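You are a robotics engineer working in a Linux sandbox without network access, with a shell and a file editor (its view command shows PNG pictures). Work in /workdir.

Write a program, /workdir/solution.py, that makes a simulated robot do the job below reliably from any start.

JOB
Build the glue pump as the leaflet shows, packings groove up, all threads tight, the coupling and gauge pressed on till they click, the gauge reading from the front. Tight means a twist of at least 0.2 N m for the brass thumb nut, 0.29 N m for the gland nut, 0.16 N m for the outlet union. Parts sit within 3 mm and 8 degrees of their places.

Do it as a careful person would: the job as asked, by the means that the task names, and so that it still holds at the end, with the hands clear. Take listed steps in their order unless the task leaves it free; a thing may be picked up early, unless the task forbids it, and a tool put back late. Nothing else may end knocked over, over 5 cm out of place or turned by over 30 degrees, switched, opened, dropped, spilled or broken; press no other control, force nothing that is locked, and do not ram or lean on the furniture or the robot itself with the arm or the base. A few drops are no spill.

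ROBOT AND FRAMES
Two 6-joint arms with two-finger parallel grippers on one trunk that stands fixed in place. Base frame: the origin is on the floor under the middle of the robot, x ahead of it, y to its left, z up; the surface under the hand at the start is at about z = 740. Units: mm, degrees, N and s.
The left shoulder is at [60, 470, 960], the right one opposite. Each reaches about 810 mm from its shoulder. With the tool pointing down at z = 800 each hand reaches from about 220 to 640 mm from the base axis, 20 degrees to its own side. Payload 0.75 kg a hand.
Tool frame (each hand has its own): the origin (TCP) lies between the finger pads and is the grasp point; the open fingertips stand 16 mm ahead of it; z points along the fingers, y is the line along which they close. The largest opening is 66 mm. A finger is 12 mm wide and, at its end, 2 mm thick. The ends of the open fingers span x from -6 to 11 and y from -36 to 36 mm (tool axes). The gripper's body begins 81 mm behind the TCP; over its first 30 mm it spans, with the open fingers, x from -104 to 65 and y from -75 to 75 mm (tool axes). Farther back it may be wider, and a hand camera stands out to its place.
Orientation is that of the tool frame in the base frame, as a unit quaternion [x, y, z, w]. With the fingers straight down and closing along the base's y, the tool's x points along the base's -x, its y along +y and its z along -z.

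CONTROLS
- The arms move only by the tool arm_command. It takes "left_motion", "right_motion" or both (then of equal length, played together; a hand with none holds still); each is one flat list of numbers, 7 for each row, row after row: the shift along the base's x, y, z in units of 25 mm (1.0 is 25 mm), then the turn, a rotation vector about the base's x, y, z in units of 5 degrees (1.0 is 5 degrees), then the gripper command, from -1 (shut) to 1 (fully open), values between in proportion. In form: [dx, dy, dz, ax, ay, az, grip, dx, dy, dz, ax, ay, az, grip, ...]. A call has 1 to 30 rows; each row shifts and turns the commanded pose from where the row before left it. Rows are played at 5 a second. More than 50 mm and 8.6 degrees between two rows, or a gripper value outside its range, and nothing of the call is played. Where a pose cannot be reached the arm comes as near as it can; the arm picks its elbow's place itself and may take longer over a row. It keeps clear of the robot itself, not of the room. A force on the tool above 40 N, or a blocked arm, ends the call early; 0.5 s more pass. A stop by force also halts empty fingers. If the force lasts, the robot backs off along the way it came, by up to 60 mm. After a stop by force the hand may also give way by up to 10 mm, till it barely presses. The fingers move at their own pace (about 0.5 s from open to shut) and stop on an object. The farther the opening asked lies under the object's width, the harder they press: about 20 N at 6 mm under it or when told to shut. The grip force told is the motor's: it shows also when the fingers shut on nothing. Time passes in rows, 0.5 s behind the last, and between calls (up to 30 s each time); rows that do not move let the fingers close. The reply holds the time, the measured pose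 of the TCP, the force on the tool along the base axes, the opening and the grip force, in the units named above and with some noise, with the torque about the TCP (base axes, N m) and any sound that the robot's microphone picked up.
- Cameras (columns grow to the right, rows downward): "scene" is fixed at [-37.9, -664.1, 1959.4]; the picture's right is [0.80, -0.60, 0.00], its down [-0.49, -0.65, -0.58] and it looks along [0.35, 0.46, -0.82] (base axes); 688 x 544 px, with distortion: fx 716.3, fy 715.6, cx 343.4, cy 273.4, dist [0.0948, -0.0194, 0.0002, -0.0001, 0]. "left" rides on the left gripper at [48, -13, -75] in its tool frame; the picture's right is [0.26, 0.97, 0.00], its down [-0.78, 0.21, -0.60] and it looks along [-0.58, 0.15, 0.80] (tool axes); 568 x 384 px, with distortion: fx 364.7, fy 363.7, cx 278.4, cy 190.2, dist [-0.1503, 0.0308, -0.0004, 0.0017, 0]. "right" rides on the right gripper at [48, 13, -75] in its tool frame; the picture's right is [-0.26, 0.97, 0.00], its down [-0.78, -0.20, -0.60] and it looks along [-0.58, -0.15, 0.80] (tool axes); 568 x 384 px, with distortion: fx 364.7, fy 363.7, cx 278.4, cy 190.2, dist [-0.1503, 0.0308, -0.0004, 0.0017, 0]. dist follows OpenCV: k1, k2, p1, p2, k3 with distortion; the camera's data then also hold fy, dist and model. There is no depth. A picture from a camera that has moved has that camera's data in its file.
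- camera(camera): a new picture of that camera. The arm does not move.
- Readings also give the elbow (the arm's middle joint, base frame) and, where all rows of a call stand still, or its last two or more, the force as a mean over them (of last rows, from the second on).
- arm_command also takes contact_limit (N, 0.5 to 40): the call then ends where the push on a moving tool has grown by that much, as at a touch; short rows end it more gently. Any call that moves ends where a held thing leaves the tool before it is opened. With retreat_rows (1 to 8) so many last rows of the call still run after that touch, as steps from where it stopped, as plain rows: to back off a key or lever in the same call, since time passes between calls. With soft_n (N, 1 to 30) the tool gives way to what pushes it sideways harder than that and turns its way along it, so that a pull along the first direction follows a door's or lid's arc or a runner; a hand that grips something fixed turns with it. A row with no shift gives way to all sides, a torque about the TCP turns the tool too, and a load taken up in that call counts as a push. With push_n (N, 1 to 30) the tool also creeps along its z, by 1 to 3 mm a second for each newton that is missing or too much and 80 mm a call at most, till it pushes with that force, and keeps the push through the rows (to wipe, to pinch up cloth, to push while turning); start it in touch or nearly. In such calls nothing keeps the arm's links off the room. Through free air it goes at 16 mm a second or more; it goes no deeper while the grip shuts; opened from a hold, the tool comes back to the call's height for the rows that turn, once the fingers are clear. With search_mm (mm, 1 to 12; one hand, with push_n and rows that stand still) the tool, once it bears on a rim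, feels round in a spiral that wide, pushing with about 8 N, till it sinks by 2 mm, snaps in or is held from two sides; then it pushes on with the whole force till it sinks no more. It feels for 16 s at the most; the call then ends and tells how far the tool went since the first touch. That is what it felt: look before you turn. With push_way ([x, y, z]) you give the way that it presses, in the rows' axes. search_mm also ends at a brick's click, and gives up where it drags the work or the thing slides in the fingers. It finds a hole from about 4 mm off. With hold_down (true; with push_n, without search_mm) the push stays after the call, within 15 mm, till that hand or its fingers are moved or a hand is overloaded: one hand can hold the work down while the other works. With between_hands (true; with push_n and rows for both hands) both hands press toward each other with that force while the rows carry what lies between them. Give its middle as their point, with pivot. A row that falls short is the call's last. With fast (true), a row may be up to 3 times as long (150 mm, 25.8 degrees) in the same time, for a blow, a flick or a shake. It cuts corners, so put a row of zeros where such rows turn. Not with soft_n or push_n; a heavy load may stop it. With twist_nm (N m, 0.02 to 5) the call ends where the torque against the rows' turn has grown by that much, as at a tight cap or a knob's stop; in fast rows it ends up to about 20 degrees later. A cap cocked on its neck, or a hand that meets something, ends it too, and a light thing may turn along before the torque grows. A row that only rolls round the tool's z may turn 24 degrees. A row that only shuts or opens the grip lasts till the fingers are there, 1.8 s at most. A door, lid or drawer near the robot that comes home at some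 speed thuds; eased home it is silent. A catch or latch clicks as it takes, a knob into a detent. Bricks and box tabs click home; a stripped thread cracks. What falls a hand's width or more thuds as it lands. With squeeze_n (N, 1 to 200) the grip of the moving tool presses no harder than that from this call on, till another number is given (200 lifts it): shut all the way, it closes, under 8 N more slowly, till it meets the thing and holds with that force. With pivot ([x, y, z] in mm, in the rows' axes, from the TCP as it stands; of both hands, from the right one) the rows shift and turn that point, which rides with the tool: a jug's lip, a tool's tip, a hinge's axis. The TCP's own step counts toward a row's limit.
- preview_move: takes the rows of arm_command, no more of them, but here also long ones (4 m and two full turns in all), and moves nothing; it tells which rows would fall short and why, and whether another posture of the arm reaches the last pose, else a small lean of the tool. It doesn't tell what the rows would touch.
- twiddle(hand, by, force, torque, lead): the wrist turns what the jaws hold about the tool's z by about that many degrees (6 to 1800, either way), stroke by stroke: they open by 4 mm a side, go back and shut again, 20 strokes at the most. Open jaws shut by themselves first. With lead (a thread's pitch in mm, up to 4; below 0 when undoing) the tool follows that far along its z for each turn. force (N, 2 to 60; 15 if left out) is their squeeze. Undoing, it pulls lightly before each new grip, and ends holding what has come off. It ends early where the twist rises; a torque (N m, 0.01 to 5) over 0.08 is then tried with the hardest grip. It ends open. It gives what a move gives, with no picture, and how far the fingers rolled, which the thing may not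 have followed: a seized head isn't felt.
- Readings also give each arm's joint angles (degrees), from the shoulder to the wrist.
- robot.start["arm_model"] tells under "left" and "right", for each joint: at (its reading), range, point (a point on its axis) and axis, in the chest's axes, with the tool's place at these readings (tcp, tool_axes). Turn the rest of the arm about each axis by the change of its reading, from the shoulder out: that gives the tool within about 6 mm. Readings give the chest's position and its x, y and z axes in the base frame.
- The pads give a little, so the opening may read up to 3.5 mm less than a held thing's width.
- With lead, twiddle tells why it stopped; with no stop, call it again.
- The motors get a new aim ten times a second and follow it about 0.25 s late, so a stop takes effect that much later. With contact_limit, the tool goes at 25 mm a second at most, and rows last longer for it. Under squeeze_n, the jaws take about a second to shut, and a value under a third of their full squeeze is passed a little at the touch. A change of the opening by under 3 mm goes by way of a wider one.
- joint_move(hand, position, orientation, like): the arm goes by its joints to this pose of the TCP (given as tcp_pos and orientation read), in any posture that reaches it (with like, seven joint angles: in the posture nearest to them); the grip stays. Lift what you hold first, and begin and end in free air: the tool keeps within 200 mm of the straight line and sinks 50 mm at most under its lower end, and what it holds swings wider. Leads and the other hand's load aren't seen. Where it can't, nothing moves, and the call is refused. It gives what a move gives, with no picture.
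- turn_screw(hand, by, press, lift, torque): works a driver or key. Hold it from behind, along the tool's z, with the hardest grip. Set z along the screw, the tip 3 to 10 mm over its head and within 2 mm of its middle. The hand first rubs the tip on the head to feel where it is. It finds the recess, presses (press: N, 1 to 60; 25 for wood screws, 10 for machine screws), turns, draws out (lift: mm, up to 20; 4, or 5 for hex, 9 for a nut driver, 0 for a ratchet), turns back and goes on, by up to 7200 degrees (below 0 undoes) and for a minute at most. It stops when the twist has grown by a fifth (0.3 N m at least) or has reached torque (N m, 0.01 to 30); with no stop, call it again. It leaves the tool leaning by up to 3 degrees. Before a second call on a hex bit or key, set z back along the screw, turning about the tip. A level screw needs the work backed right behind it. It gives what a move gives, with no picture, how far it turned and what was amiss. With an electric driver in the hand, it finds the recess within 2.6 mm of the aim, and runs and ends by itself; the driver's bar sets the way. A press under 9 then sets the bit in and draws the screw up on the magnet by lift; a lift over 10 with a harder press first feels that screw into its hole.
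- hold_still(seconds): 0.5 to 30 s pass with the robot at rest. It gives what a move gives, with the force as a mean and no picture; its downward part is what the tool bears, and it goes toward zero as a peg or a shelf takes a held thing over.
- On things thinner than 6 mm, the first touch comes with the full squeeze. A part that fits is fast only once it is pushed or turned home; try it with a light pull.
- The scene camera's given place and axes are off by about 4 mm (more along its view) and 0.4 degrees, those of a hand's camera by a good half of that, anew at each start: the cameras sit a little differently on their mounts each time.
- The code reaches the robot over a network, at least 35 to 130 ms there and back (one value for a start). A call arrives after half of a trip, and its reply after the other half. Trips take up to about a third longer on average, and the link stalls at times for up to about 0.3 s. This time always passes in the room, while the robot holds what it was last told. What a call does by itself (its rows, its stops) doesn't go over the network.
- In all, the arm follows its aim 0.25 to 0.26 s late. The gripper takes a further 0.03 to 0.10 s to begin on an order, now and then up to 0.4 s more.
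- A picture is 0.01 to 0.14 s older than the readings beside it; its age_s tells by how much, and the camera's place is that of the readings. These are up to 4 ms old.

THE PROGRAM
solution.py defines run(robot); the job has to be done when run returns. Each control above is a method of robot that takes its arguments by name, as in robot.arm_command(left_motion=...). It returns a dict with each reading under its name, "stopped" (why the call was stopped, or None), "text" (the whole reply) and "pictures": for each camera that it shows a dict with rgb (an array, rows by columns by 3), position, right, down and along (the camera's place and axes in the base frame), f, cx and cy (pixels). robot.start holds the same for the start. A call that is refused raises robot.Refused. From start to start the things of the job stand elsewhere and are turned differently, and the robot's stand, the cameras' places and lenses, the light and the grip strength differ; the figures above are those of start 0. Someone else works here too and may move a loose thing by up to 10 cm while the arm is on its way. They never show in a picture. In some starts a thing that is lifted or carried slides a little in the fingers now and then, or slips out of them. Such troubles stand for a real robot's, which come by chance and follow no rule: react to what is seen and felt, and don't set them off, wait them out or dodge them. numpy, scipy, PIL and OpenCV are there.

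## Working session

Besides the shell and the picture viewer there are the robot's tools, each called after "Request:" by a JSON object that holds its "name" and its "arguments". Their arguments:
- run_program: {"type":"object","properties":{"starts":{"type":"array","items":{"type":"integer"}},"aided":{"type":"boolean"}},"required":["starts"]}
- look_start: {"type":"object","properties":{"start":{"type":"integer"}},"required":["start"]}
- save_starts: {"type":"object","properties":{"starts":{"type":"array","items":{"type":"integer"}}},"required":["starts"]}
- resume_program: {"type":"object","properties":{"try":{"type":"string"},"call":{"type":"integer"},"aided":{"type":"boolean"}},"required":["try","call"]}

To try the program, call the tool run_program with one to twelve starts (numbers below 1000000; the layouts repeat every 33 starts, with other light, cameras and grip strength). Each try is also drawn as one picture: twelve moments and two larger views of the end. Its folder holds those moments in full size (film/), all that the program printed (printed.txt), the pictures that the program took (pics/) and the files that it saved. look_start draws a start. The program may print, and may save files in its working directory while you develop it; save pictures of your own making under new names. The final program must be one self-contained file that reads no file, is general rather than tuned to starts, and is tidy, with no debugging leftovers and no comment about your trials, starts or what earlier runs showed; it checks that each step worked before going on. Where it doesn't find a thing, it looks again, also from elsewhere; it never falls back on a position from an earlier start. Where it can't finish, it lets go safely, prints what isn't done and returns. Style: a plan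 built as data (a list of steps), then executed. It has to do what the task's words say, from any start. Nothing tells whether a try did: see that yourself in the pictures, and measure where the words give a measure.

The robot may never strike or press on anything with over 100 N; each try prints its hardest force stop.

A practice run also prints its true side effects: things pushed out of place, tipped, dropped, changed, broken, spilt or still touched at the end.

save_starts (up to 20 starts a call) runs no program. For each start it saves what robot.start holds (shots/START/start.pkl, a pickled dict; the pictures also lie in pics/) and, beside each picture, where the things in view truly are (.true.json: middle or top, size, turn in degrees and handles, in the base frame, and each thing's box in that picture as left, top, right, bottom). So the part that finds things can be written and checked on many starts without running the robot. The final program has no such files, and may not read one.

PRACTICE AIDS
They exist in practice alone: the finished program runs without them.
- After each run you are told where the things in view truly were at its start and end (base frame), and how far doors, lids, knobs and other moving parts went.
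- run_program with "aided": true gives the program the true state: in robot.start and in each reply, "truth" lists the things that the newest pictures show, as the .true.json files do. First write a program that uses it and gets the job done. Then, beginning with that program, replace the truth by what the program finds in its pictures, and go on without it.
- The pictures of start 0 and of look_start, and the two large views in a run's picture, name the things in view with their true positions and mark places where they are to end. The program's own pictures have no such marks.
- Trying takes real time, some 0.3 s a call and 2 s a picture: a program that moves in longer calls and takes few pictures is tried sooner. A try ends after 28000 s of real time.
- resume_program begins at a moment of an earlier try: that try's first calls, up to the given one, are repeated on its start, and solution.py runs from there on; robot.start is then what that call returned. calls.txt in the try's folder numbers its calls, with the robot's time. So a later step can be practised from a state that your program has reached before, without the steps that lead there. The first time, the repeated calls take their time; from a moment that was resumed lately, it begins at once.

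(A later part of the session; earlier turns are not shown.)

View /workdir/tmp/sc0.jpg

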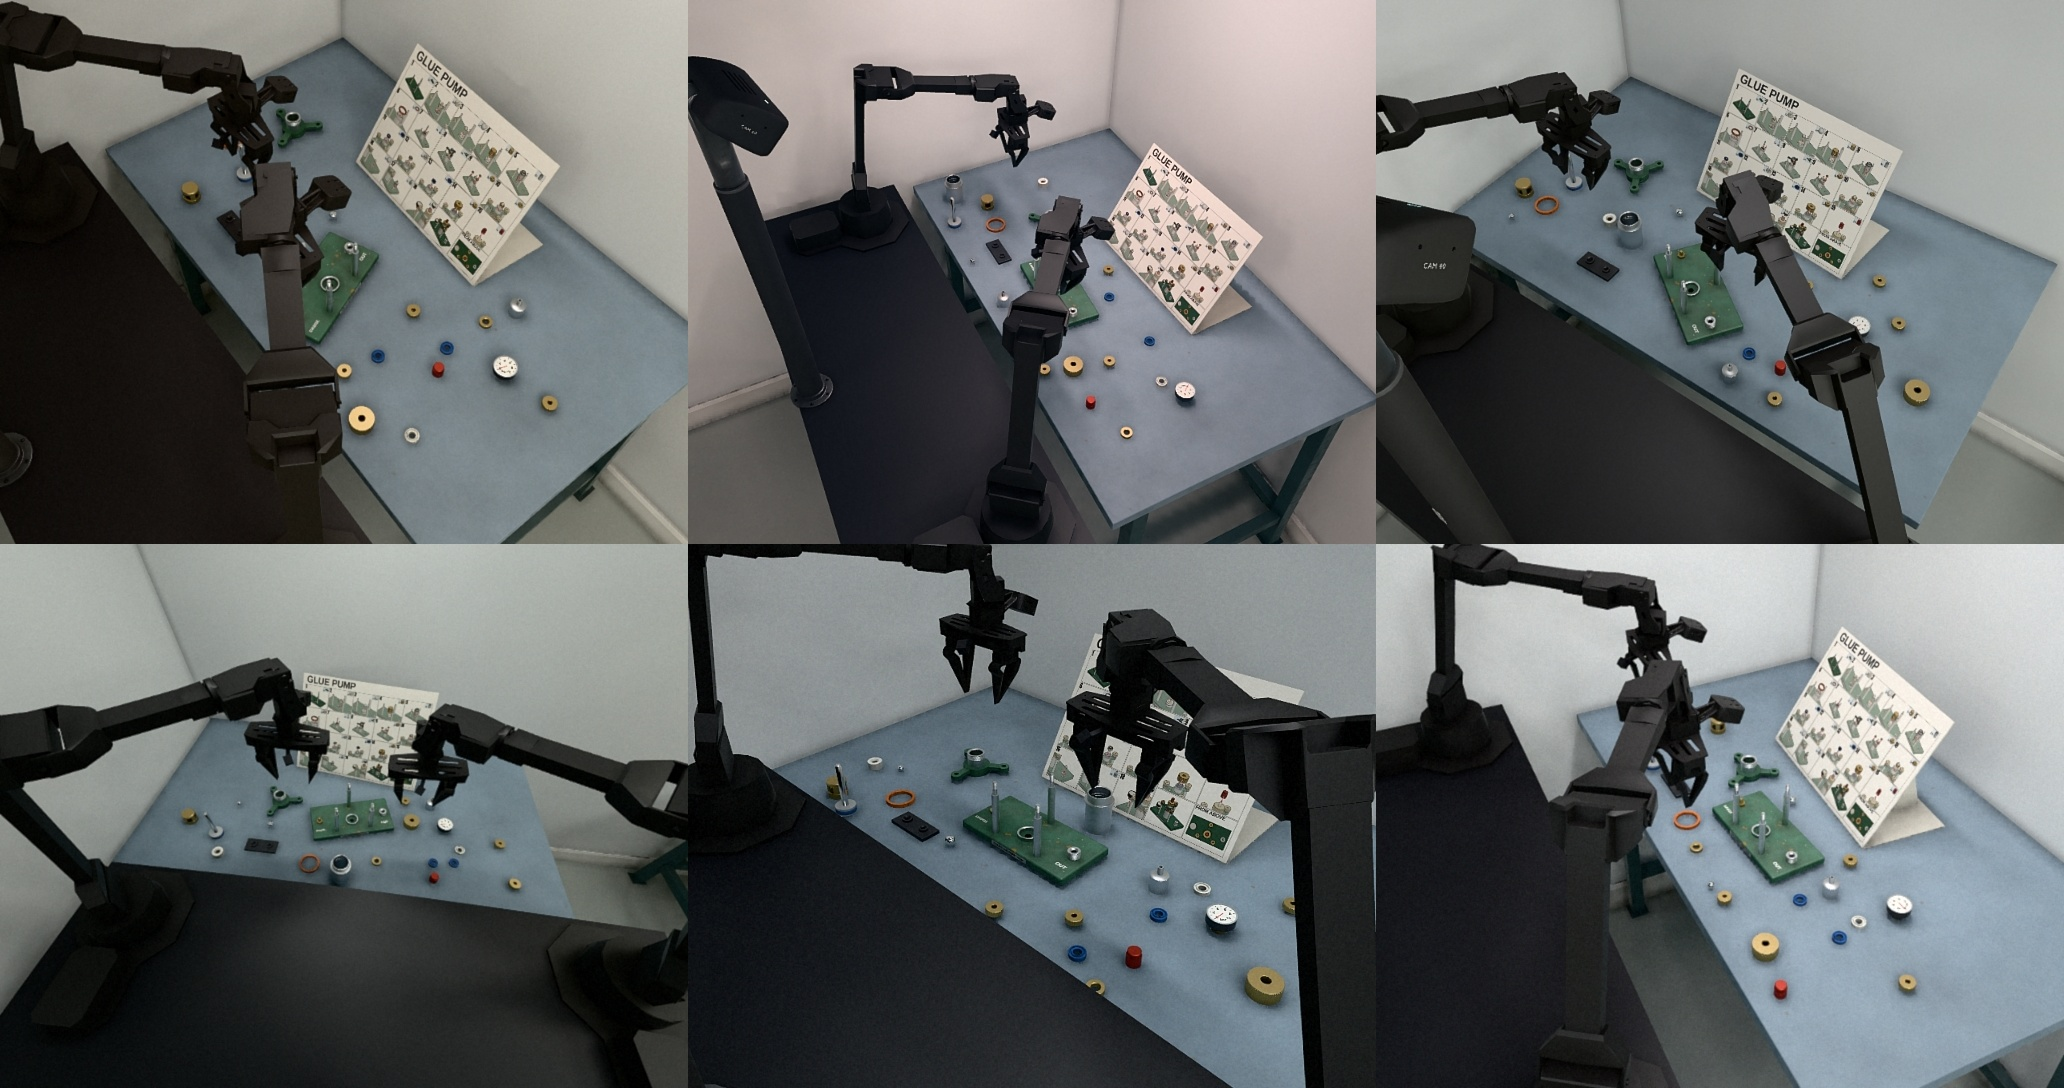

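View /workdir/tmp/sc6.jpg

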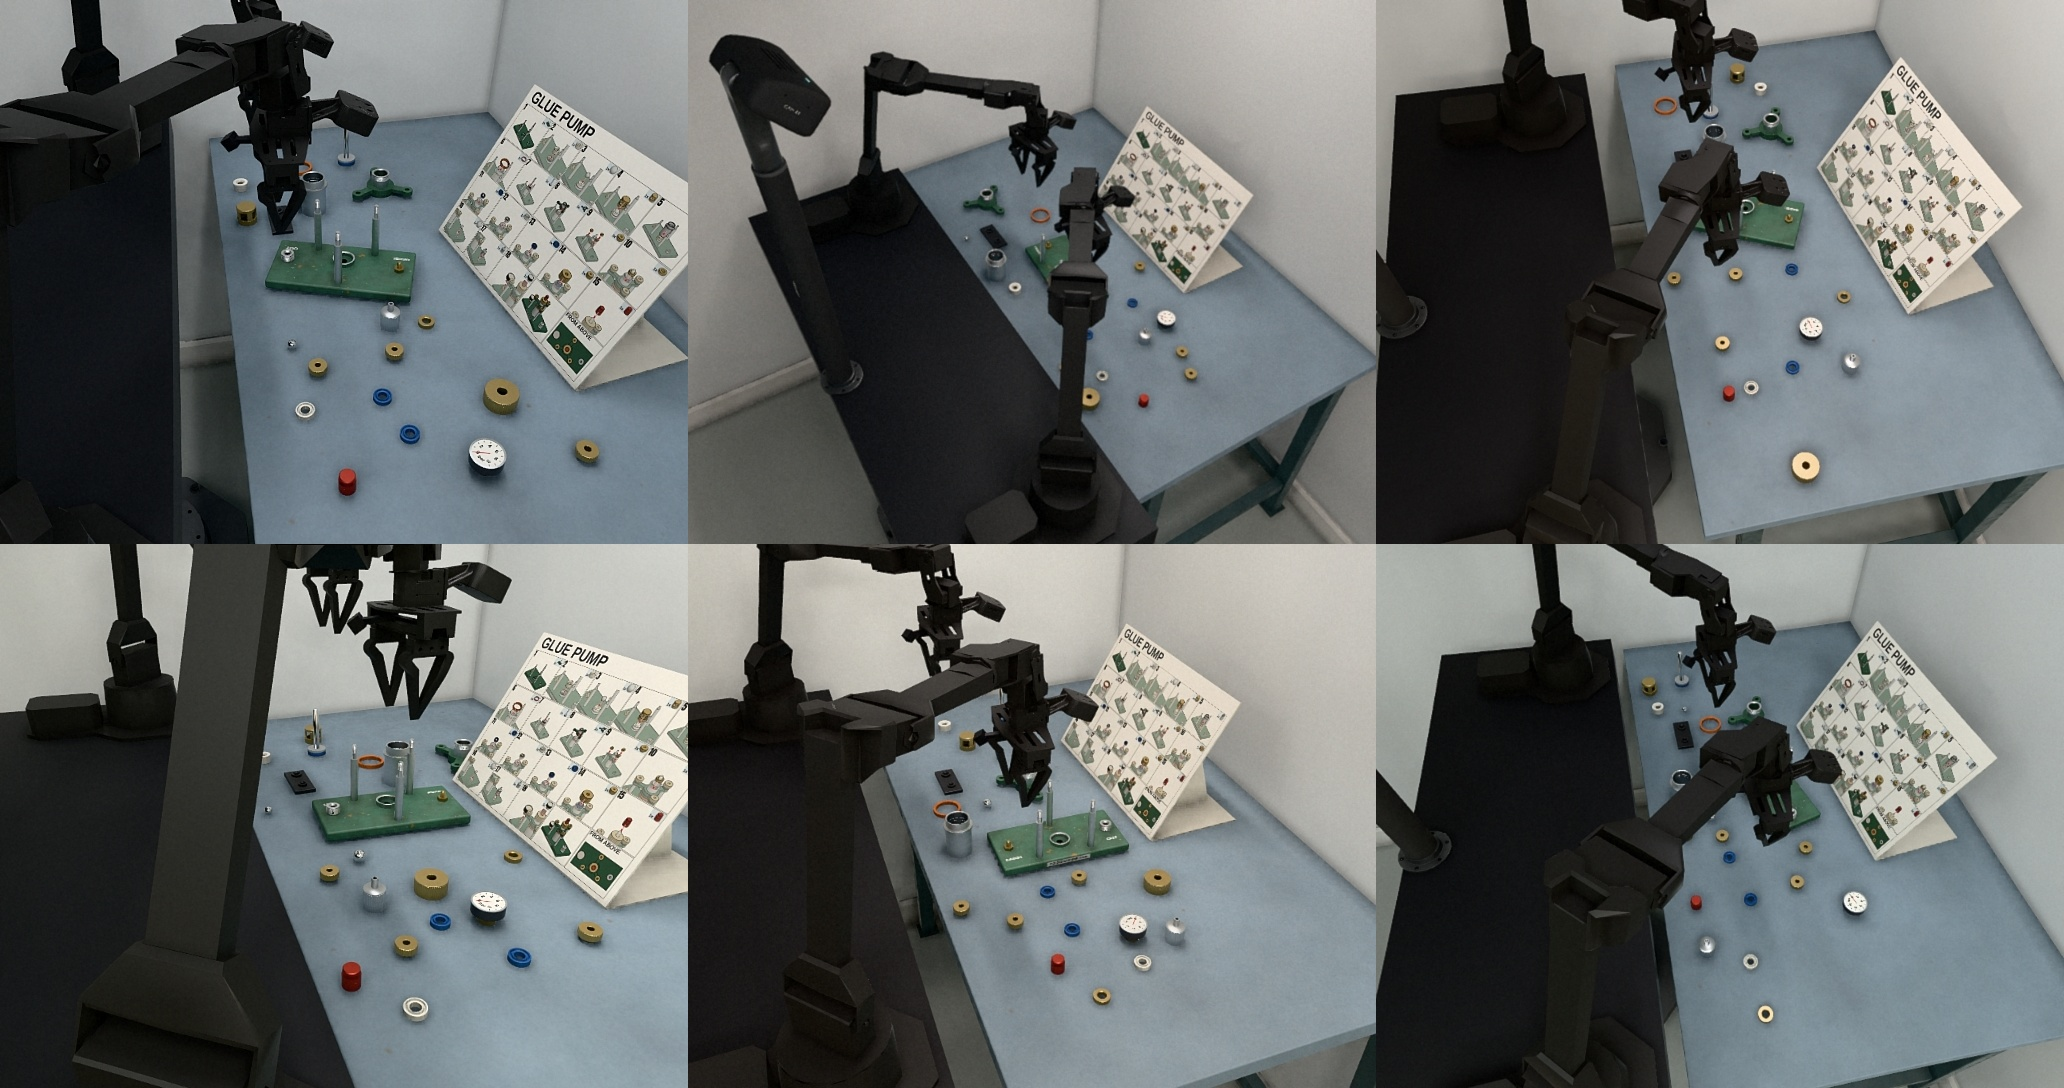

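```bash
cd /workdir; cat > tmp/geo.py <<'E'
import numpy as np, cv2, pickle
def K(p): return np.array([[p['f'],0,p['cx']],[0,p.get('fy',p['f']),p['cy']],[0,0,1.]])
def Rm(p): return np.array([p['right'],p['down'],p['along']],float).T
def rays(p,uv):
    uv=np.array(uv,float).reshape(-1,1,2)
    n=cv2.undistortPointsIter(uv,K(p),np.array(p['dist'],float),None,None,(3,30,1e-8)).reshape(-1,2)
    return np.c_[n,np.ones(len(n))]@Rm(p).T
def onz(p,uv,z):
    r=rays(p,uv); o=np.array(p['position'],float)
    return o+r*((z-o[2])/r[:,2])[:,None]
def proj(p,X):
    c=(np.array(X,float).reshape(-1,3)-p['position'])@Rm(p)
    return cv2.projectPoints(c,np.zeros(3),np.zeros(3),K(p),np.array(p['dist'],float))[0].reshape(-1,2)
def start(s): return pickle.load(open(f'/workdir/shots/{s}/start.pkl','rb'))
E
python3 -c "
import sys; sys.path.insert(0,'tmp')
from geo import *
p=start(0)['pictures']['scene']
print(onz(p,[(475,285),(357,165),(543,244),(106,153),(343,38),(687,322)],740))
for z in (900,950,980,1000,1020,1040): print(z,onz(p,[(417,44),(559,165)],z).round())
"
```

```text
[[ 676.45513004 -164.96149229  740.        ]
 [ 689.2403778   247.9765359   740.        ]
 [ 863.58721401 -173.68663714  740.        ]
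 [ 243.63241655  627.45156323  740.        ]
 [ 941.34757082  636.6357834   740.        ]
 [ 943.36184756 -474.78375309  740.        ]]
900 [[ 936.  345.  900.]
 [ 915. -117.  900.]]
950 [[ 890.  298.  950.]
 [ 870. -143.  950.]]
980 [[ 862.  269.  980.]
 [ 843. -158.  980.]]
1000 [[ 844.  250. 1000.]
 [ 825. -168. 1000.]]
1020 [[ 825.  231. 1020.]
 [ 807. -179. 1020.]]
1040 [[ 807.  212. 1040.]
 [ 789. -189. 1040.]]
```

```bash
cd /workdir; cat > solution.py <<'E'
import numpy as np, cv2, pickle, time, os, sys
from scipy.spatial.transform import Rotation as Ro
DOWN=np.diag([-1.,1,-1])
def run(robot):
    print(os.getcwd(), sys.version, [a for a in dir(robot) if not a.startswith('_')])
    st={'r':robot.start}
    def pose(h):
        r=st['r']; return np.array(r[h+'_tcp_pos']),Ro.from_quat(r[h+'_orientation']).as_matrix()
    def goto(h,p,R,g=1):
        p0,R0=pose(h); d=np.array(p)-p0; w=Ro.from_matrix(R@R0.T).as_rotvec(degrees=True)
        n=int(max(1,np.ceil(np.linalg.norm(d)/35),np.ceil(np.linalg.norm(w)/8)))
        rows=[*(d/n/25),*(w/n/5),g]*n
        t=time.time()
        r=robot.arm_command(**{h+'_motion':[float(x) for x in rows]}); st['r']=r
        p1,R1=pose(h)
        print(h,'n',n,'clock',r['clock'],'err',(p1-p).round(1),Ro.from_matrix(R1@R.T).as_rotvec(degrees=True).round(1),r['stopped'],list(r['pictures']),round(time.time()-t,2))
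        return r
    R=Ro.from_euler('y',-30,degrees=True).as_matrix()@DOWN
    r=goto('right',[400,-250,1050],DOWN)
    print(r['text'])
    first=True
    for z in (1010,950,890):
      for y in ((200,110,20,-70) if z!=950 else (-70,20,110,200)):
        x=640+(z-890)*0.45
        r=goto('left',[x,y-30,z],R)
        t=time.time()
        c=robot.camera(camera='left')
        print(time.time()-t)
        if first: print(c['text'],c.keys()); first=False
E
```

```text
(no output)
```

Request:
{"name": "run_program", "arguments": {"starts": [0]}}

```text
start 0: the program ran to its end; ended at 14 s after 25 calls; force stops 0; side effects: none; picture: runs/004_start0/film.png
truly, at the start (base frame, mm): pump foot middle [428.0, 12.0, 800.0], turned 23.0 degrees; ceramic valve seat middle [567.0, 199.0, 748.0], turned 9.0 degrees; large steel ball middle [553.0, 151.0, 749.0], turned -56.0 degrees; brass ball cage middle [337.0, 386.0, 757.0], turned -148.0 degrees; pump cylinder middle [493.0, 243.0, 778.0], turned 50.0 degrees; orange gasket middle [502.0, 483.0, 744.0], turned -143.0 degrees; pump piston middle [466.0, 368.0, 790.0], turned 157.0 degrees; top casting middle [653.0, 418.0, 761.0], turned -122.0 degrees; support ring middle [632.0, -246.0, 744.0], turned 74.0 degrees; blue packing middle [416.0, -179.0, 744.0], turned 115.0 degrees; white packing middle [364.0, -339.0, 744.0], turned -74.0 degrees; blue packing middle [533.0, -244.0, 744.0], turned -68.0 degrees; small steel ball middle [429.0, 270.0, 747.0], turned 73.0 degrees; brass thumb nut middle [533.0, -144.0, 747.0], turned -81.0 degrees; brass thumb nut middle [343.0, -168.0, 747.0], turned -141.0 degrees; brass thumb nut middle [601.0, -442.0, 747.0], turned -83.0 degrees
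truly, at the end (base frame, mm): pump foot middle [428.0, 12.0, 800.0], turned 23.0 degrees; ceramic valve seat middle [567.0, 199.0, 748.0], turned 9.0 degrees; large steel ball middle [553.0, 151.0, 749.0], turned -56.0 degrees; brass ball cage middle [337.0, 386.0, 757.0], turned -148.0 degrees; pump cylinder middle [493.0, 243.0, 778.0], turned 50.0 degrees; orange gasket middle [502.0, 483.0, 744.0], turned -143.0 degrees; pump piston middle [466.0, 368.0, 790.0], turned 157.0 degrees; top casting middle [653.0, 418.0, 761.0], turned -122.0 degrees; support ring middle [632.0, -246.0, 744.0], turned 74.0 degrees; blue packing middle [416.0, -179.0, 744.0], turned 115.0 degrees; white packing middle [364.0, -339.0, 744.0], turned -74.0 degrees; blue packing middle [533.0, -244.0, 744.0], turned -68.0 degrees; small steel ball middle [429.0, 270.0, 747.0], turned 73.0 degrees; brass thumb nut middle [533.0, -144.0, 747.0], turned -81.0 degrees; brass thumb nut middle [601.0, -442.0, 747.0], turned -83.0 degrees; red rod coupling middle [485.0, -272.0, 753.0], turned -31.0 degrees
/workdir/runs/004_start0 3.13.15 (main, Aug  5 2026, 12:25:43) [GCC 15.3.0] ['Refused', 'start']
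right n 6 clock 1.8 err [-1.2 -0.7  1.6] [0.  0.3 0.1] None [] 1.11
clock: 1.8
left_tcp_pos: [377.6, 180.9, 1006.7]
left_orientation: [0.0, 1.0, 0.004, -0.004]
left_contact_force: [-5.5, 4.9, -3.3]
left_wrist_torque: [-0.28, -0.18, -0.04]
left_opening: 66.0
left_finger_force: 0.1
left_joint angles: [42.3, 14.6, 0.0, 80.9, 0.0, 85.2, 42.3]
left_elbow: [157.9, 380.0, 1235.0]
right_tcp_pos: [398.8, -250.7, 1051.6]
right_orientation: [-0.001, 1.0, 0.0, -0.003]
right_contact_force: [0.5, 1.9, 3.3]
right_wrist_torque: [-0.26, 0.3, 0.0]
right_opening: 66.0
right_finger_force: 0.2
right_joint angles: [32.8, 8.8, 0.0, 80.5, 0.3, 91.1, 32.7]
right_elbow: [148.0, -412.9, 1247.2]
right joints allow a turn about the tool's z of: [140.0, -200.0]
chest position: [0.1, 0.1, 960.0]
chest axes: [[1.0, 0.0, 0.0], [0.0, 1.0, 0.0], [0.0, 0.0, 1.0]]
left n 10 clock 4.0 err [-86.7   2.5  -0.9] [-0.4  8.3 -0.2] None [] 1.21
0.8896141052246094
taken dict_keys(['stopped', 'text', 'taken', 'pictures'])
left n 4 clock 4.8 err [-85.8  92.6  -1.7] [-0.3  8.1 -0.3] None [] 0.45
0.6019277572631836
left n 6 clock 5.7 err [-85.3 183.1  -1.7] [-0.1  8.  -0.3] None [] 0.46
0.8998169898986816
left n 9 clock 6.5 err [-85.4 272.5  -2.4] [-0.1  8.  -0.3] None [] 0.49
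0.560509443283081
left n 9 clock 7.3 err [-59.  271.3  56.3] [-0.   8.1 -0.4] None [] 0.47
0.5442898273468018
left n 6 clock 8.1 err [-59.5 179.8  54.4] [ 0.1  8.1 -0.3] None [] 0.52
0.5456509590148926
left n 4 clock 9.0 err [-59.   87.7  53.4] [ 0.1  7.9 -0.3] None [] 0.48
0.5676159858703613
left n 3 clock 10.2 err [-22.9  -0.1  18.4] [-0.3  2.8 -0.3] None [] 0.77
0.6671829223632812
left n 3 clock 11.5 err [ 7.3 -2.  29.6] [1.8 3.9 0.9] None [] 0.83
1.1608827114105225
left n 3 clock 12.7 err [-16.8  16.1  21.1] [-4.2  2.1 -2.7] None [] 0.85
0.6825885772705078
left n 4 clock 13.5 err [-17.4 105.   21.3] [-4.4  2.  -2.7] None [] 0.61
0.6875162124633789
left n 6 clock 14.4 err [-17.4 194.9  21.2] [-4.3  2.1 -2.8] None [] 0.61
0.704193115234375
```

View /workdir/runs/004_start0/film.png

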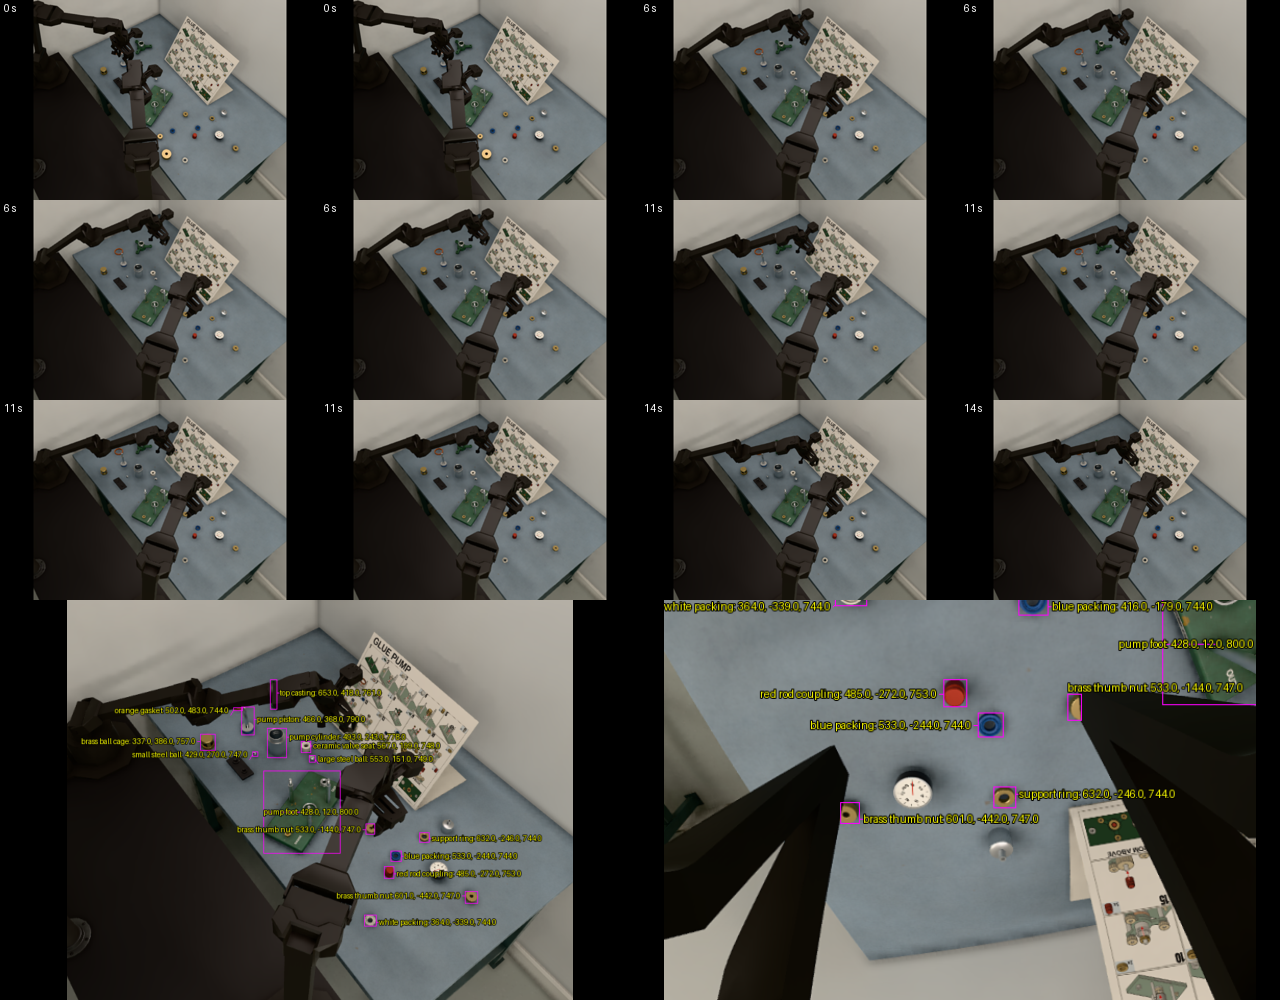

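```bash
cd /workdir; ls -R runs/004_start0; cat runs/004_start0/calls.txt
```

```text
runs/004_start0:
calls.txt
film
film.png
pics
printed.txt
solution.py

runs/004_start0/film:
00_0s.png
01_0s.png
02_6s.png
03_6s.png
04_6s.png
05_6s.png
06_11s.png
07_11s.png
08_11s.png
09_11s.png
10_14s.png
11_14s.png

runs/004_start0/pics:
000_left.json
000_left.png
000_right.json
000_right.png
000_scene.json
000_scene.png
003_left.json
003_left.png
005_left.json
005_left.png
008_left.json
008_left.png
010_left.json
010_left.png
012_left.json
012_left.png
014_left.json
014_left.png
016_left.json
016_left.png
018_left.json
018_left.png
021_left.json
021_left.png
023_left.json
023_left.png
025_left.json
025_left.png
027_left.json
027_left.png
1 1.8 s arm_command
2 4.0 s arm_command
3 4.0 s camera
4 4.8 s arm_command
5 4.9 s camera
6 5.7 s arm_command
7 5.7 s camera
8 6.5 s arm_command
9 6.5 s camera
10 7.3 s arm_command
11 7.4 s camera
12 8.1 s arm_command
13 8.2 s camera
14 9.0 s arm_command
15 9.0 s camera
16 10.2 s arm_command
17 10.2 s camera
18 11.5 s arm_command
19 11.5 s camera
20 12.7 s arm_command
21 12.8 s camera
22 13.5 s arm_command
23 13.6 s camera
24 14.4 s arm_command
25 14.4 s camera
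```

```bash
cd /workdir; python3 -c "
import cv2,numpy as np
ims=[cv2.resize(cv2.imread(f'runs/004_start0/pics/{n:03d}_left.png')[::-1,::-1],None,fx=1.7,fy=1.7,interpolation=cv2.INTER_CUBIC) for n in (3,18,21,27)]
cv2.imwrite('tmp/a.png',np.vstack([np.hstack(ims[:2]),np.hstack(ims[2:])]))"
```

```text
(no output)
```

View /workdir/tmp/a.png

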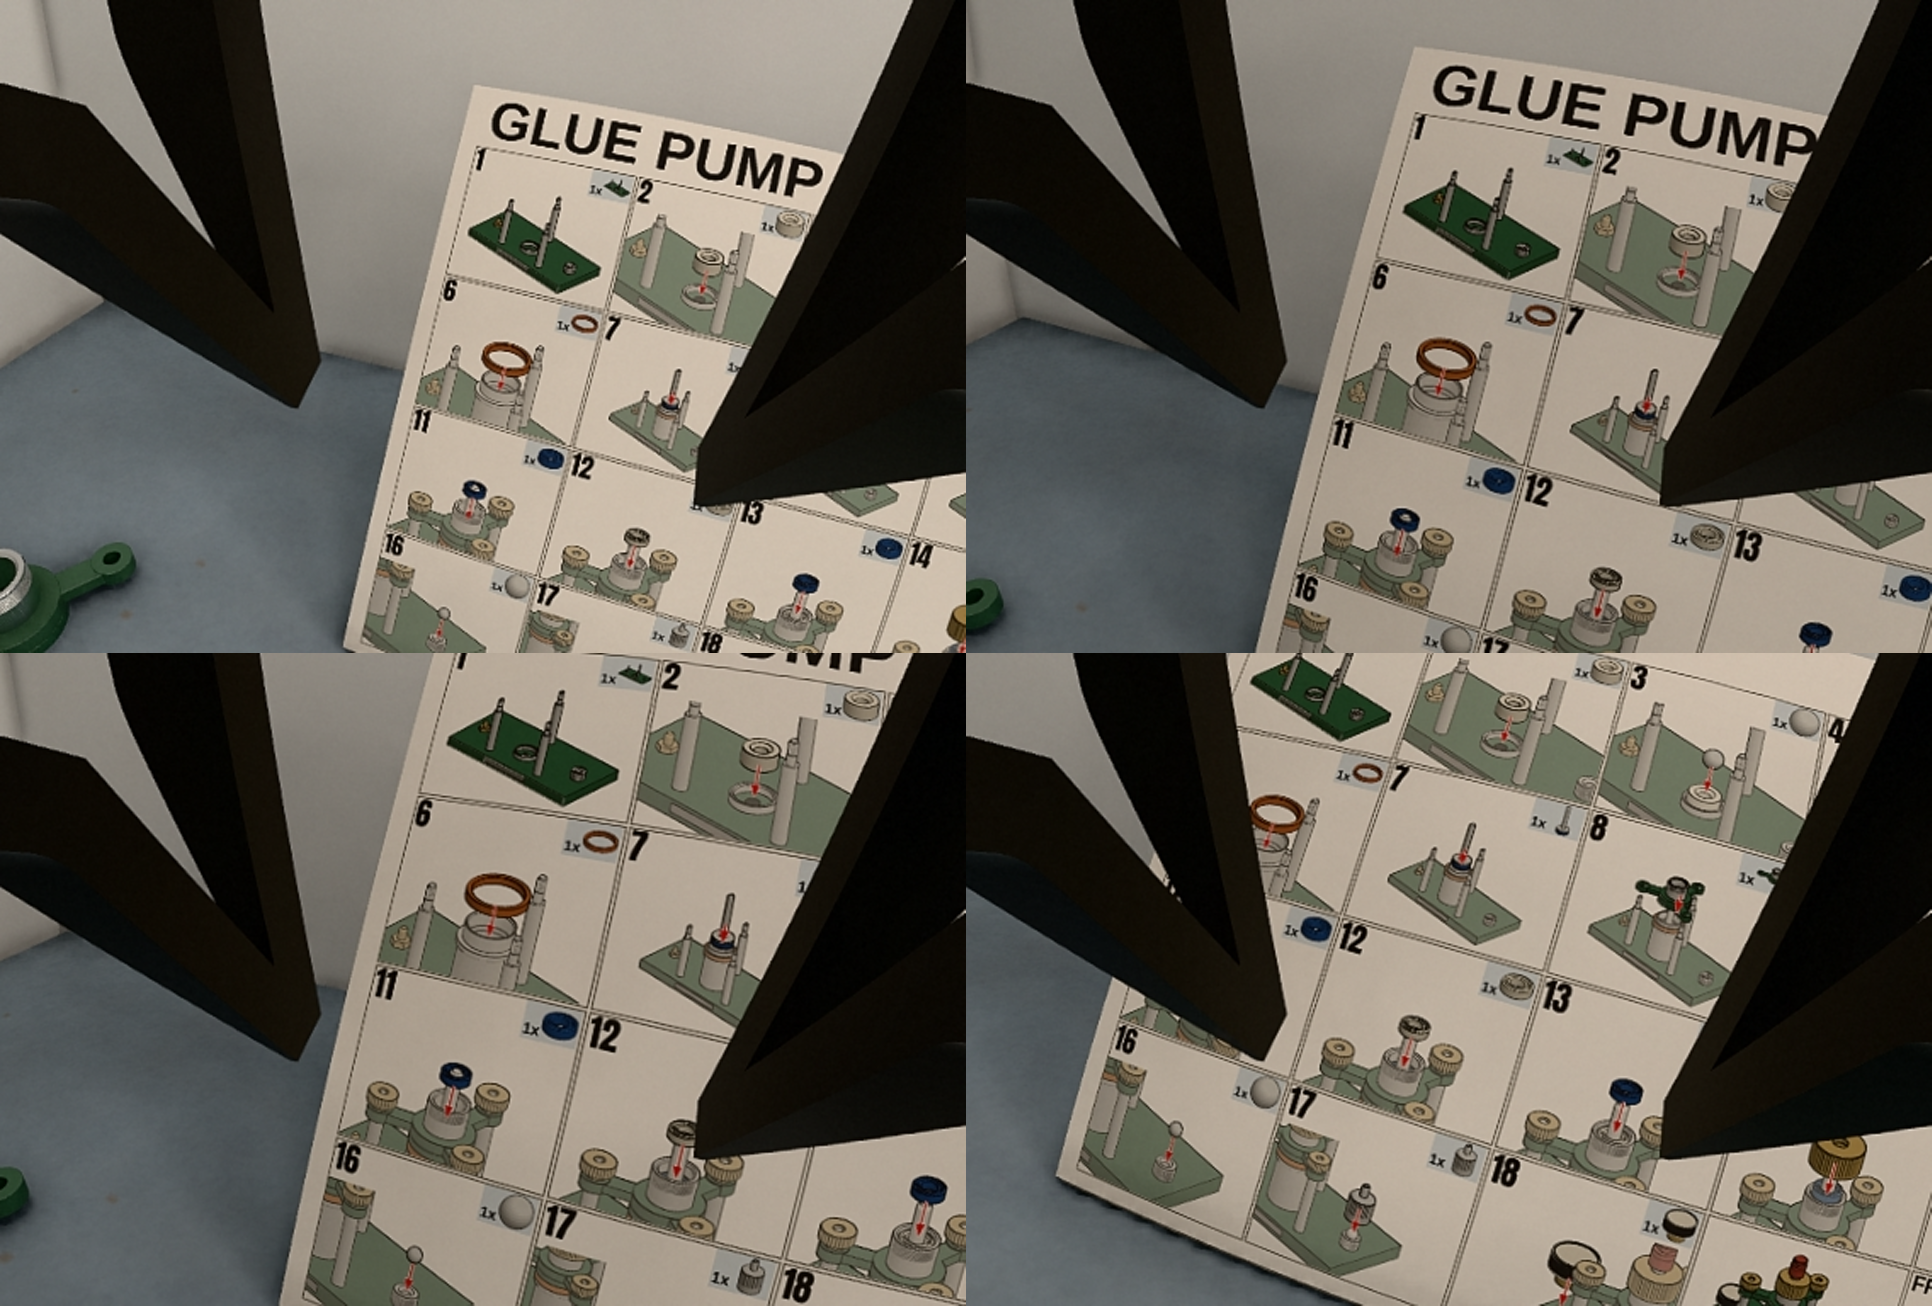

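```bash
cd /workdir; python3 -c "
import json,numpy as np
S={'L':np.array([60,470]),'R':np.array([60,-470])}
for s in range(33):
    d=json.load(open(f'shots/{s}/pics/000_scene.true.json'))['things']
    o=[]
    for t in d:
        c=np.array(t['centre'][:2]); a=[np.linalg.norm(c-v) for v in S.values()]
        if t['name']=='pump foot': o.append('FOOT L%d R%d yaw %d |'%(a[0],a[1],t['yaw']))
        elif min(a)>570 or min(a)<230: o.append('%s %s%d'%(t['name'].replace(' ','_'),'LR'[int(np.argmin(a))],min(a)))
    print(s,*o)
"
```

```text
0 FOOT L587 R606 yaw 23 | ceramic_valve_seat L574 large_steel_ball L587 top_casting L595 support_ring R614 brass_thumb_nut R574
1 FOOT L536 R684 yaw -94 | blue_packing L668 blue_packing R602 brass_thumb_nut L653
2 FOOT L501 R707 yaw -126 | top_casting L585 support_ring R670 brass_thumb_nut R580 brass_thumb_nut R684
3 FOOT L562 R653 yaw -73 | ceramic_valve_seat L224 brass_thumb_nut R600
4 FOOT L480 R740 yaw -91 | pump_cylinder L602 pump_piston L203 white_packing R582
5 FOOT L681 R697 yaw -87 | large_steel_ball L718 brass_ball_cage L588 top_casting L617 white_packing R582 brass_thumb_nut R703
6 FOOT L561 R664 yaw 158 | support_ring R626 brass_thumb_nut R623 gland_nut R585
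7 FOOT L522 R659 yaw -95 | pump_piston L577 blue_packing R590 brass_thumb_nut L706
8 FOOT L498 R762 yaw 154 | support_ring R686 blue_packing L647
9 FOOT L503 R700 yaw 176 | ceramic_valve_seat L216 top_casting L614 support_ring R645
10 FOOT L668 R625 yaw -1 |
11 FOOT L569 R702 yaw -75 | ceramic_valve_seat L216 brass_ball_cage L196 brass_thumb_nut R596
12 FOOT L491 R703 yaw -91 | ceramic_valve_seat L198 large_steel_ball L594 gland_nut R601
13 FOOT L507 R685 yaw -102 | orange_gasket L205 top_casting L594
14 FOOT L679 R681 yaw -85 | top_casting L677 brass_thumb_nut L579
15 FOOT L570 R646 yaw -99 |
16 FOOT L666 R605 yaw 88 | pump_piston L615
17 FOOT L534 R727 yaw -90 | large_steel_ball L642 brass_ball_cage L580
18 FOOT L520 R671 yaw 90 | ceramic_valve_seat L575 pump_piston L201 brass_thumb_nut R598
19 FOOT L500 R662 yaw -91 |
20 FOOT L553 R663 yaw -158 |
21 FOOT L516 R701 yaw -178 | large_steel_ball L175 top_casting L610 blue_packing R572 brass_thumb_nut R578 brass_thumb_nut L611
22 FOOT L521 R688 yaw -97 | blue_packing R599 brass_thumb_nut L644
23 FOOT L545 R583 yaw -86 | ceramic_valve_seat L223 large_steel_ball L186
24 FOOT L583 R728 yaw -87 | brass_thumb_nut R606
25 FOOT L496 R749 yaw 68 |
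26 FOOT L548 R712 yaw -74 | pump_piston L192
27 FOOT L476 R659 yaw -91 | brass_ball_cage L160 pump_cylinder L601 support_ring R598 small_steel_ball L194
28 FOOT L610 R634 yaw -86 | top_casting L592 support_ring R645 brass_thumb_nut L684
29 FOOT L529 R650 yaw 20 | brass_ball_cage L208
30 FOOT L553 R669 yaw 18 | pump_piston L581 brass_thumb_nut R606
31 FOOT L621 R642 yaw -90 | pump_cylinder L571 top_casting L574 brass_thumb_nut R635
32 FOOT L500 R728 yaw -100 | ceramic_valve_seat L221 brass_thumb_nut R679 brass_thumb_nut R654
```

```bash
cd /workdir; mkdir -p dev; cp tmp/geo.py dev/; cat > dev/ex.py <<'E'
import numpy as np, cv2, pickle, time, os, sys
from scipy.spatial.transform import Rotation as Ro
np.set_printoptions(suppress=True,precision=2,linewidth=160)
DOWN=np.diag([-1.,1,-1])
SH={'left':np.array([60,470,960.]),'right':np.array([60,-470,960.])}
def rot(ax,a): return Ro.from_euler(ax,a,degrees=True).as_matrix()
def ori(h,p,tilt=0,roll=0):
    d=np.array(p[:2])-SH[h][:2]; az=np.degrees(np.arctan2(d[1],d[0]))
    return rot('z',az)@rot('y',-tilt)@rot('z',roll)@DOWN
class Ex:
    def __init__(s,robot):
        s.robot=robot; s.r=robot.start; s.g={'left':1,'right':1}; s.log=[]
        for h in s.g: s.g[h]=1 if s.r[h+'_opening']>64 else -1
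    def pose(s,h):
        r=s.r; return np.array(r[h+'_tcp_pos']),Ro.from_quat(r[h+'_orientation']).as_matrix()
    def rel(s,h,d,w=(0,0,0),n=None,g=None,still=0,quiet=False,**kw):
        d=np.array(d,float); w=np.array(w,float)
        if g is not None: s.g[h]=g
        n=n or int(max(1,np.ceil(np.linalg.norm(d)/35),np.ceil(np.linalg.norm(w)/8)))
        rows=[*(d/n/25),*(w/n/5),s.g[h]]*n+[0,0,0,0,0,0,s.g[h]]*still
        p0,R0=s.pose(h)
        s.r=r=s.robot.arm_command(**{h+'_motion':[float(x) for x in rows]},**kw)
        p1,R1=s.pose(h)
        if not quiet: print(h,'t',r['clock'],'ask',d,w,'got',p1-p0,Ro.from_matrix(R1@R0.T).as_rotvec(degrees=True),'at',p1,'F',r[h+'_contact_force'],'op',r[h+'_opening'],r[h+'_finger_force'],r['stopped'])
        return r
    def goto(s,h,p,R,**kw):
        p0,R0=s.pose(h); d=np.array(p)-p0; w=Ro.from_matrix(R@R0.T).as_rotvec(degrees=True)
        return s.rel(h,d,w,**kw)
    def cam(s,h,tag=''):
        c=s.robot.camera(camera=h)['pictures'][h]
        s.log.append(dict(tag=tag,hand=h,pic=c,r={k:v for k,v in s.r.items() if k not in('pictures','arm_model')}))
        return c
    def save(s): pickle.dump(s.log,open('log.pkl','wb'))
E
cat > solution.py <<'E'
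import sys; sys.path.insert(0,'/workdir/dev')
from ex import *
def run(robot):
    e=Ex(robot)
    e.goto('left',[350,400,1000],DOWN)
    for p,t,yaw in (([600,-160,1000],45,10),([640,-170,980],45,10),([650,-120,960],45,15),([640,-150,900],35,10),([630,-130,850],30,10),([630,-70,850],35,15),([620,-70,940],45,20)):
        e.goto('right',p,rot('z',yaw)@rot('y',-t)@DOWN); e.cam('right','leaf')
    e.goto('right',[450,-200,950],DOWN)
    for name,p in (('nut',(343,-168)),('blue',(416,-179)),('white',(364,-339)),('gland',(300,-255)),('red',(485,-272)),('gauge',(570,-345)),('ring',(632,-246)),('union',(690,-268))):
        P=np.array([*p,800.]); d=np.linalg.norm(P[:2]-SH['right'][:2])
        t=0 if d<580 else 30
        e.goto('right',P+[0,0,50],ori('right',P,t))
        e.goto('right',P+[0,0,-5 if name not in('gauge','union') else 20],ori('right',P,t)); e.cam('right',name)
        e.goto('right',P+[0,0,50],ori('right',P,t))
    e.goto('right',[350,-350,1000],DOWN)
    for name,p,z in (('cage',(337,386),810),('piston',(466,368),880),('gasket',(502,483),800),('casting',(653,418),840),('cyl',(493,243),860),('seat',(567,199),810),('foot',(428,12),900),('rest',(340,260),810)):
        P=np.array([*p,z*1.]); d=np.linalg.norm(P[:2]-SH['left'][:2])
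        t=0 if d<570 else 15
        e.goto('left',[*p,930],ori('left',P,t)); e.cam('left',name+'_hi')
        e.goto('left',P,ori('left',P,t)); e.cam('left',name)
        e.goto('left',[*p,930],ori('left',P,t))
    e.save()
E
cat > dev/sheet.py <<'E'
import sys,pickle,cv2,numpy as np
def sheet(ims,cols,out,scale=1,tags=None):
    L=[]
    for i,im in enumerate(ims):
        im=cv2.resize(np.ascontiguousarray(im),None,fx=scale,fy=scale,interpolation=cv2.INTER_CUBIC if scale>1 else cv2.INTER_AREA)
        if tags: cv2.putText(im,str(tags[i]),(4,16),0,0.55,(0,255,255),1)
        L.append(im)
    H=max(i.shape[0] for i in L);W=max(i.shape[1] for i in L)
    L=[cv2.copyMakeBorder(i,0,H-i.shape[0],0,W-i.shape[1],0) for i in L]
    while len(L)%cols: L.append(L[0]*0)
    cv2.imwrite(out,np.vstack([np.hstack(L[i:i+cols]) for i in range(0,len(L),cols)]))
if __name__=='__main__':
    log=pickle.load(open(sys.argv[1]+'/log.pkl','rb'))
    idx=eval(sys.argv[2]); cols=int(sys.argv[3]); sc=float(sys.argv[4])
    idx=[i for i in idx if i<len(log)]
    sheet([log[i]['pic']['rgb'][::-1,::-1,::-1] if log[i]['hand']!='scene' else log[i]['pic']['rgb'][:,:,::-1] for i in idx],cols,'/workdir/tmp/a.jpg',sc,[f"{i} {log[i]['tag']}" for i in idx])
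E
```

```text
(no output)
```

Request:
{"name": "run_program", "arguments": {"starts": [0]}}

```text
start 0: the program ran to its end; ended at 77 s after 89 calls; force stops 0; side effects: none; picture: runs/005_start0/film.png
truly, at the start (base frame, mm): pump foot middle [428.0, 12.0, 800.0], turned 23.0 degrees; ceramic valve seat middle [567.0, 199.0, 748.0], turned 9.0 degrees; large steel ball middle [553.0, 151.0, 749.0], turned -56.0 degrees; brass ball cage middle [337.0, 386.0, 757.0], turned -148.0 degrees; pump cylinder middle [493.0, 243.0, 778.0], turned 50.0 degrees; orange gasket middle [502.0, 483.0, 744.0], turned -143.0 degrees; pump piston middle [466.0, 368.0, 790.0], turned 157.0 degrees; top casting middle [653.0, 418.0, 761.0], turned -122.0 degrees; support ring middle [632.0, -246.0, 744.0], turned 74.0 degrees; blue packing middle [416.0, -179.0, 744.0], turned 115.0 degrees; white packing middle [364.0, -339.0, 744.0], turned -74.0 degrees; blue packing middle [533.0, -244.0, 744.0], turned -68.0 degrees; small steel ball middle [429.0, 270.0, 747.0], turned 73.0 degrees; brass thumb nut middle [533.0, -144.0, 747.0], turned -81.0 degrees; brass thumb nut middle [343.0, -168.0, 747.0], turned -141.0 degrees; brass thumb nut middle [601.0, -442.0, 747.0], turned -83.0 degrees
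truly, at the end (base frame, mm): pump foot middle [428.0, 12.0, 800.0], turned 23.0 degrees; ceramic valve seat middle [567.0, 199.0, 748.0], turned 9.0 degrees; large steel ball middle [553.0, 151.0, 749.0], turned -56.0 degrees; brass ball cage middle [337.0, 386.0, 757.0], turned -148.0 degrees; pump cylinder middle [493.0, 243.0, 778.0], turned 50.0 degrees; orange gasket middle [502.0, 483.0, 744.0], turned -143.0 degrees; pump piston middle [466.0, 368.0, 790.0], turned 157.0 degrees; top casting middle [653.0, 418.0, 761.0], turned -122.0 degrees; support ring middle [632.0, -246.0, 744.0], turned 74.0 degrees; blue packing middle [416.0, -179.0, 744.0], turned 115.0 degrees; white packing middle [364.0, -339.0, 744.0], turned -74.0 degrees; blue packing middle [533.0, -244.0, 744.0], turned -68.0 degrees; small steel ball middle [429.0, 270.0, 747.0], turned 73.0 degrees; brass thumb nut middle [343.0, -168.0, 747.0], turned -141.0 degrees; brass thumb nut middle [601.0, -442.0, 747.0], turned -83.0 degrees; red rod coupling middle [485.0, -272.0, 753.0], turned -31.0 degrees
107.1] [-0.16  2.75 -0.11] at [497.4 484.3 910.2] F [2.2, -1.0, -8.6] op 66.0 0.0 None
left t 57.1 ask [155.6 -66.3  19.8] [ -0.62 -17.4   -6.93] got [156.9 -66.3  35.4] [ -0.74 -18.86  -6.77] at [654.3 418.  945.6] F [-22.9, 2.5, -3.9] op 66.0 0.0 None
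left t 58.6 ask [  -1.3    0.  -105.6] [ 0.23  1.44 -0.13] got [   1.7    0.2 -105.5] [ 0.23  0.91 -0.55] at [656.  418.2 840.1] F [2.4, -0.8, 4.8] op 66.0 0.0 None
left t 59.9 ask [-3.  -0.2 89.9] [0.   0.53 0.42] got [-6.9 -0.7 61.2] [0.19 2.99 0.47] at [649.1 417.5 901.3] F [2.0, 0.8, -7.0] op 66.0 0.1 None
left t 61.8 ask [-156.1 -174.5   28.7] [  3.57  12.1  -22.62] got [-150.5 -174.8   39. ] [  3.42  11.53 -22.5 ] at [498.6 242.7 940.3] F [17.2, -9.2, -2.6] op 66.0 0.0 None
left t 63.0 ask [ -5.6   0.3 -80.3] [ 0.25  0.53 -0.12] got [ -6.7   1.5 -57.2] [-0.91 -1.31 -0.  ] at [491.9 244.2 883.1] F [1.5, 0.1, 5.8] op 66.0 0.0 None
left t 64.1 ask [ 1.1 -1.2 46.9] [ 1.16  1.84 -0.12] got [-1.6  0.3 32.2] [ 1.58  3.03 -0.37] at [490.3 244.5 915.3] F [-7.2, 3.0, -5.5] op 66.0 0.2 None
left t 65.3 ask [ 76.7 -45.5  14.7] [ -7.46 -14.44  -0.19] got [ 78.4 -47.3  24.5] [ -7.45 -14.73   0.14] at [568.7 197.2 939.8] F [-13.4, 8.1, -0.2] op 66.0 0.2 None
left t 66.9 ask [  -1.7    1.8 -129.8] [ 0.03  0.27 -0.35] got [  -2.1    0.9 -125.1] [-0.3  -0.54 -0.51] at [566.6 198.1 814.7] F [2.6, -1.0, 5.0] op 66.0 0.1 None
left t 68.3 ask [  0.4   0.9 115.3] [0.34 0.81 0.16] got [-2.4  1.2 80.7] [1.74 3.14 0.01] at [564.2 199.3 895.4] F [1.7, -1.5, -7.8] op 66.0 0.1 None
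left t 70.3 ask [-136.2 -187.3   34.6] [ -1.85  -2.02 -22.94] got [-135.3 -186.    62.7] [ -3.33  -3.72 -22.77] at [428.9  13.3 958.1] F [-13.9, 18.1, -4.0] op 66.0 0.0 None
left t 71.4 ask [ -0.9  -1.3 -58.1] [ 1.78  1.36 -0.15] got [  1.7  -2.4 -58.5] [ 1.61  1.15 -0.2 ] at [430.6  10.9 899.6] F [-10.1, 13.0, 0.4] op 66.0 0.0 None
left t 72.2 ask [-2.6  1.1 30.4] [0.17 0.21 0.04] got [-4.2  4.1  5.8] [ 1.94  1.61 -0.16] at [426.4  15.  905.4] F [-1.0, 1.6, -6.6] op 66.0 0.0 None
left t 74.4 ask [-86.4 245.   24.6] [ 8.89  9.18 14.5 ] got [-82.6 240.2  44.4] [ 7.56  8.29 14.51] at [343.8 255.2 949.8] F [11.3, -9.0, -1.6] op 66.0 0.1 None
left t 75.8 ask [  -3.8    4.8 -139.8] [ 1.2   1.05 -0.04] got [  -4.6    5.2 -124.6] [0.62 0.04 0.01] at [339.2 260.4 825.2] F [0.6, -1.6, 5.6] op 66.0 0.1 None
left t 77.2 ask [  0.8  -0.4 104.8] [ 0.58  1.01 -0.04] got [-2.6  2.6 88. ] [ 2.03  2.83 -0.14] at [336.6 263.  913.2] F [0.4, -1.6, -9.0] op 66.0 0.0 None
```

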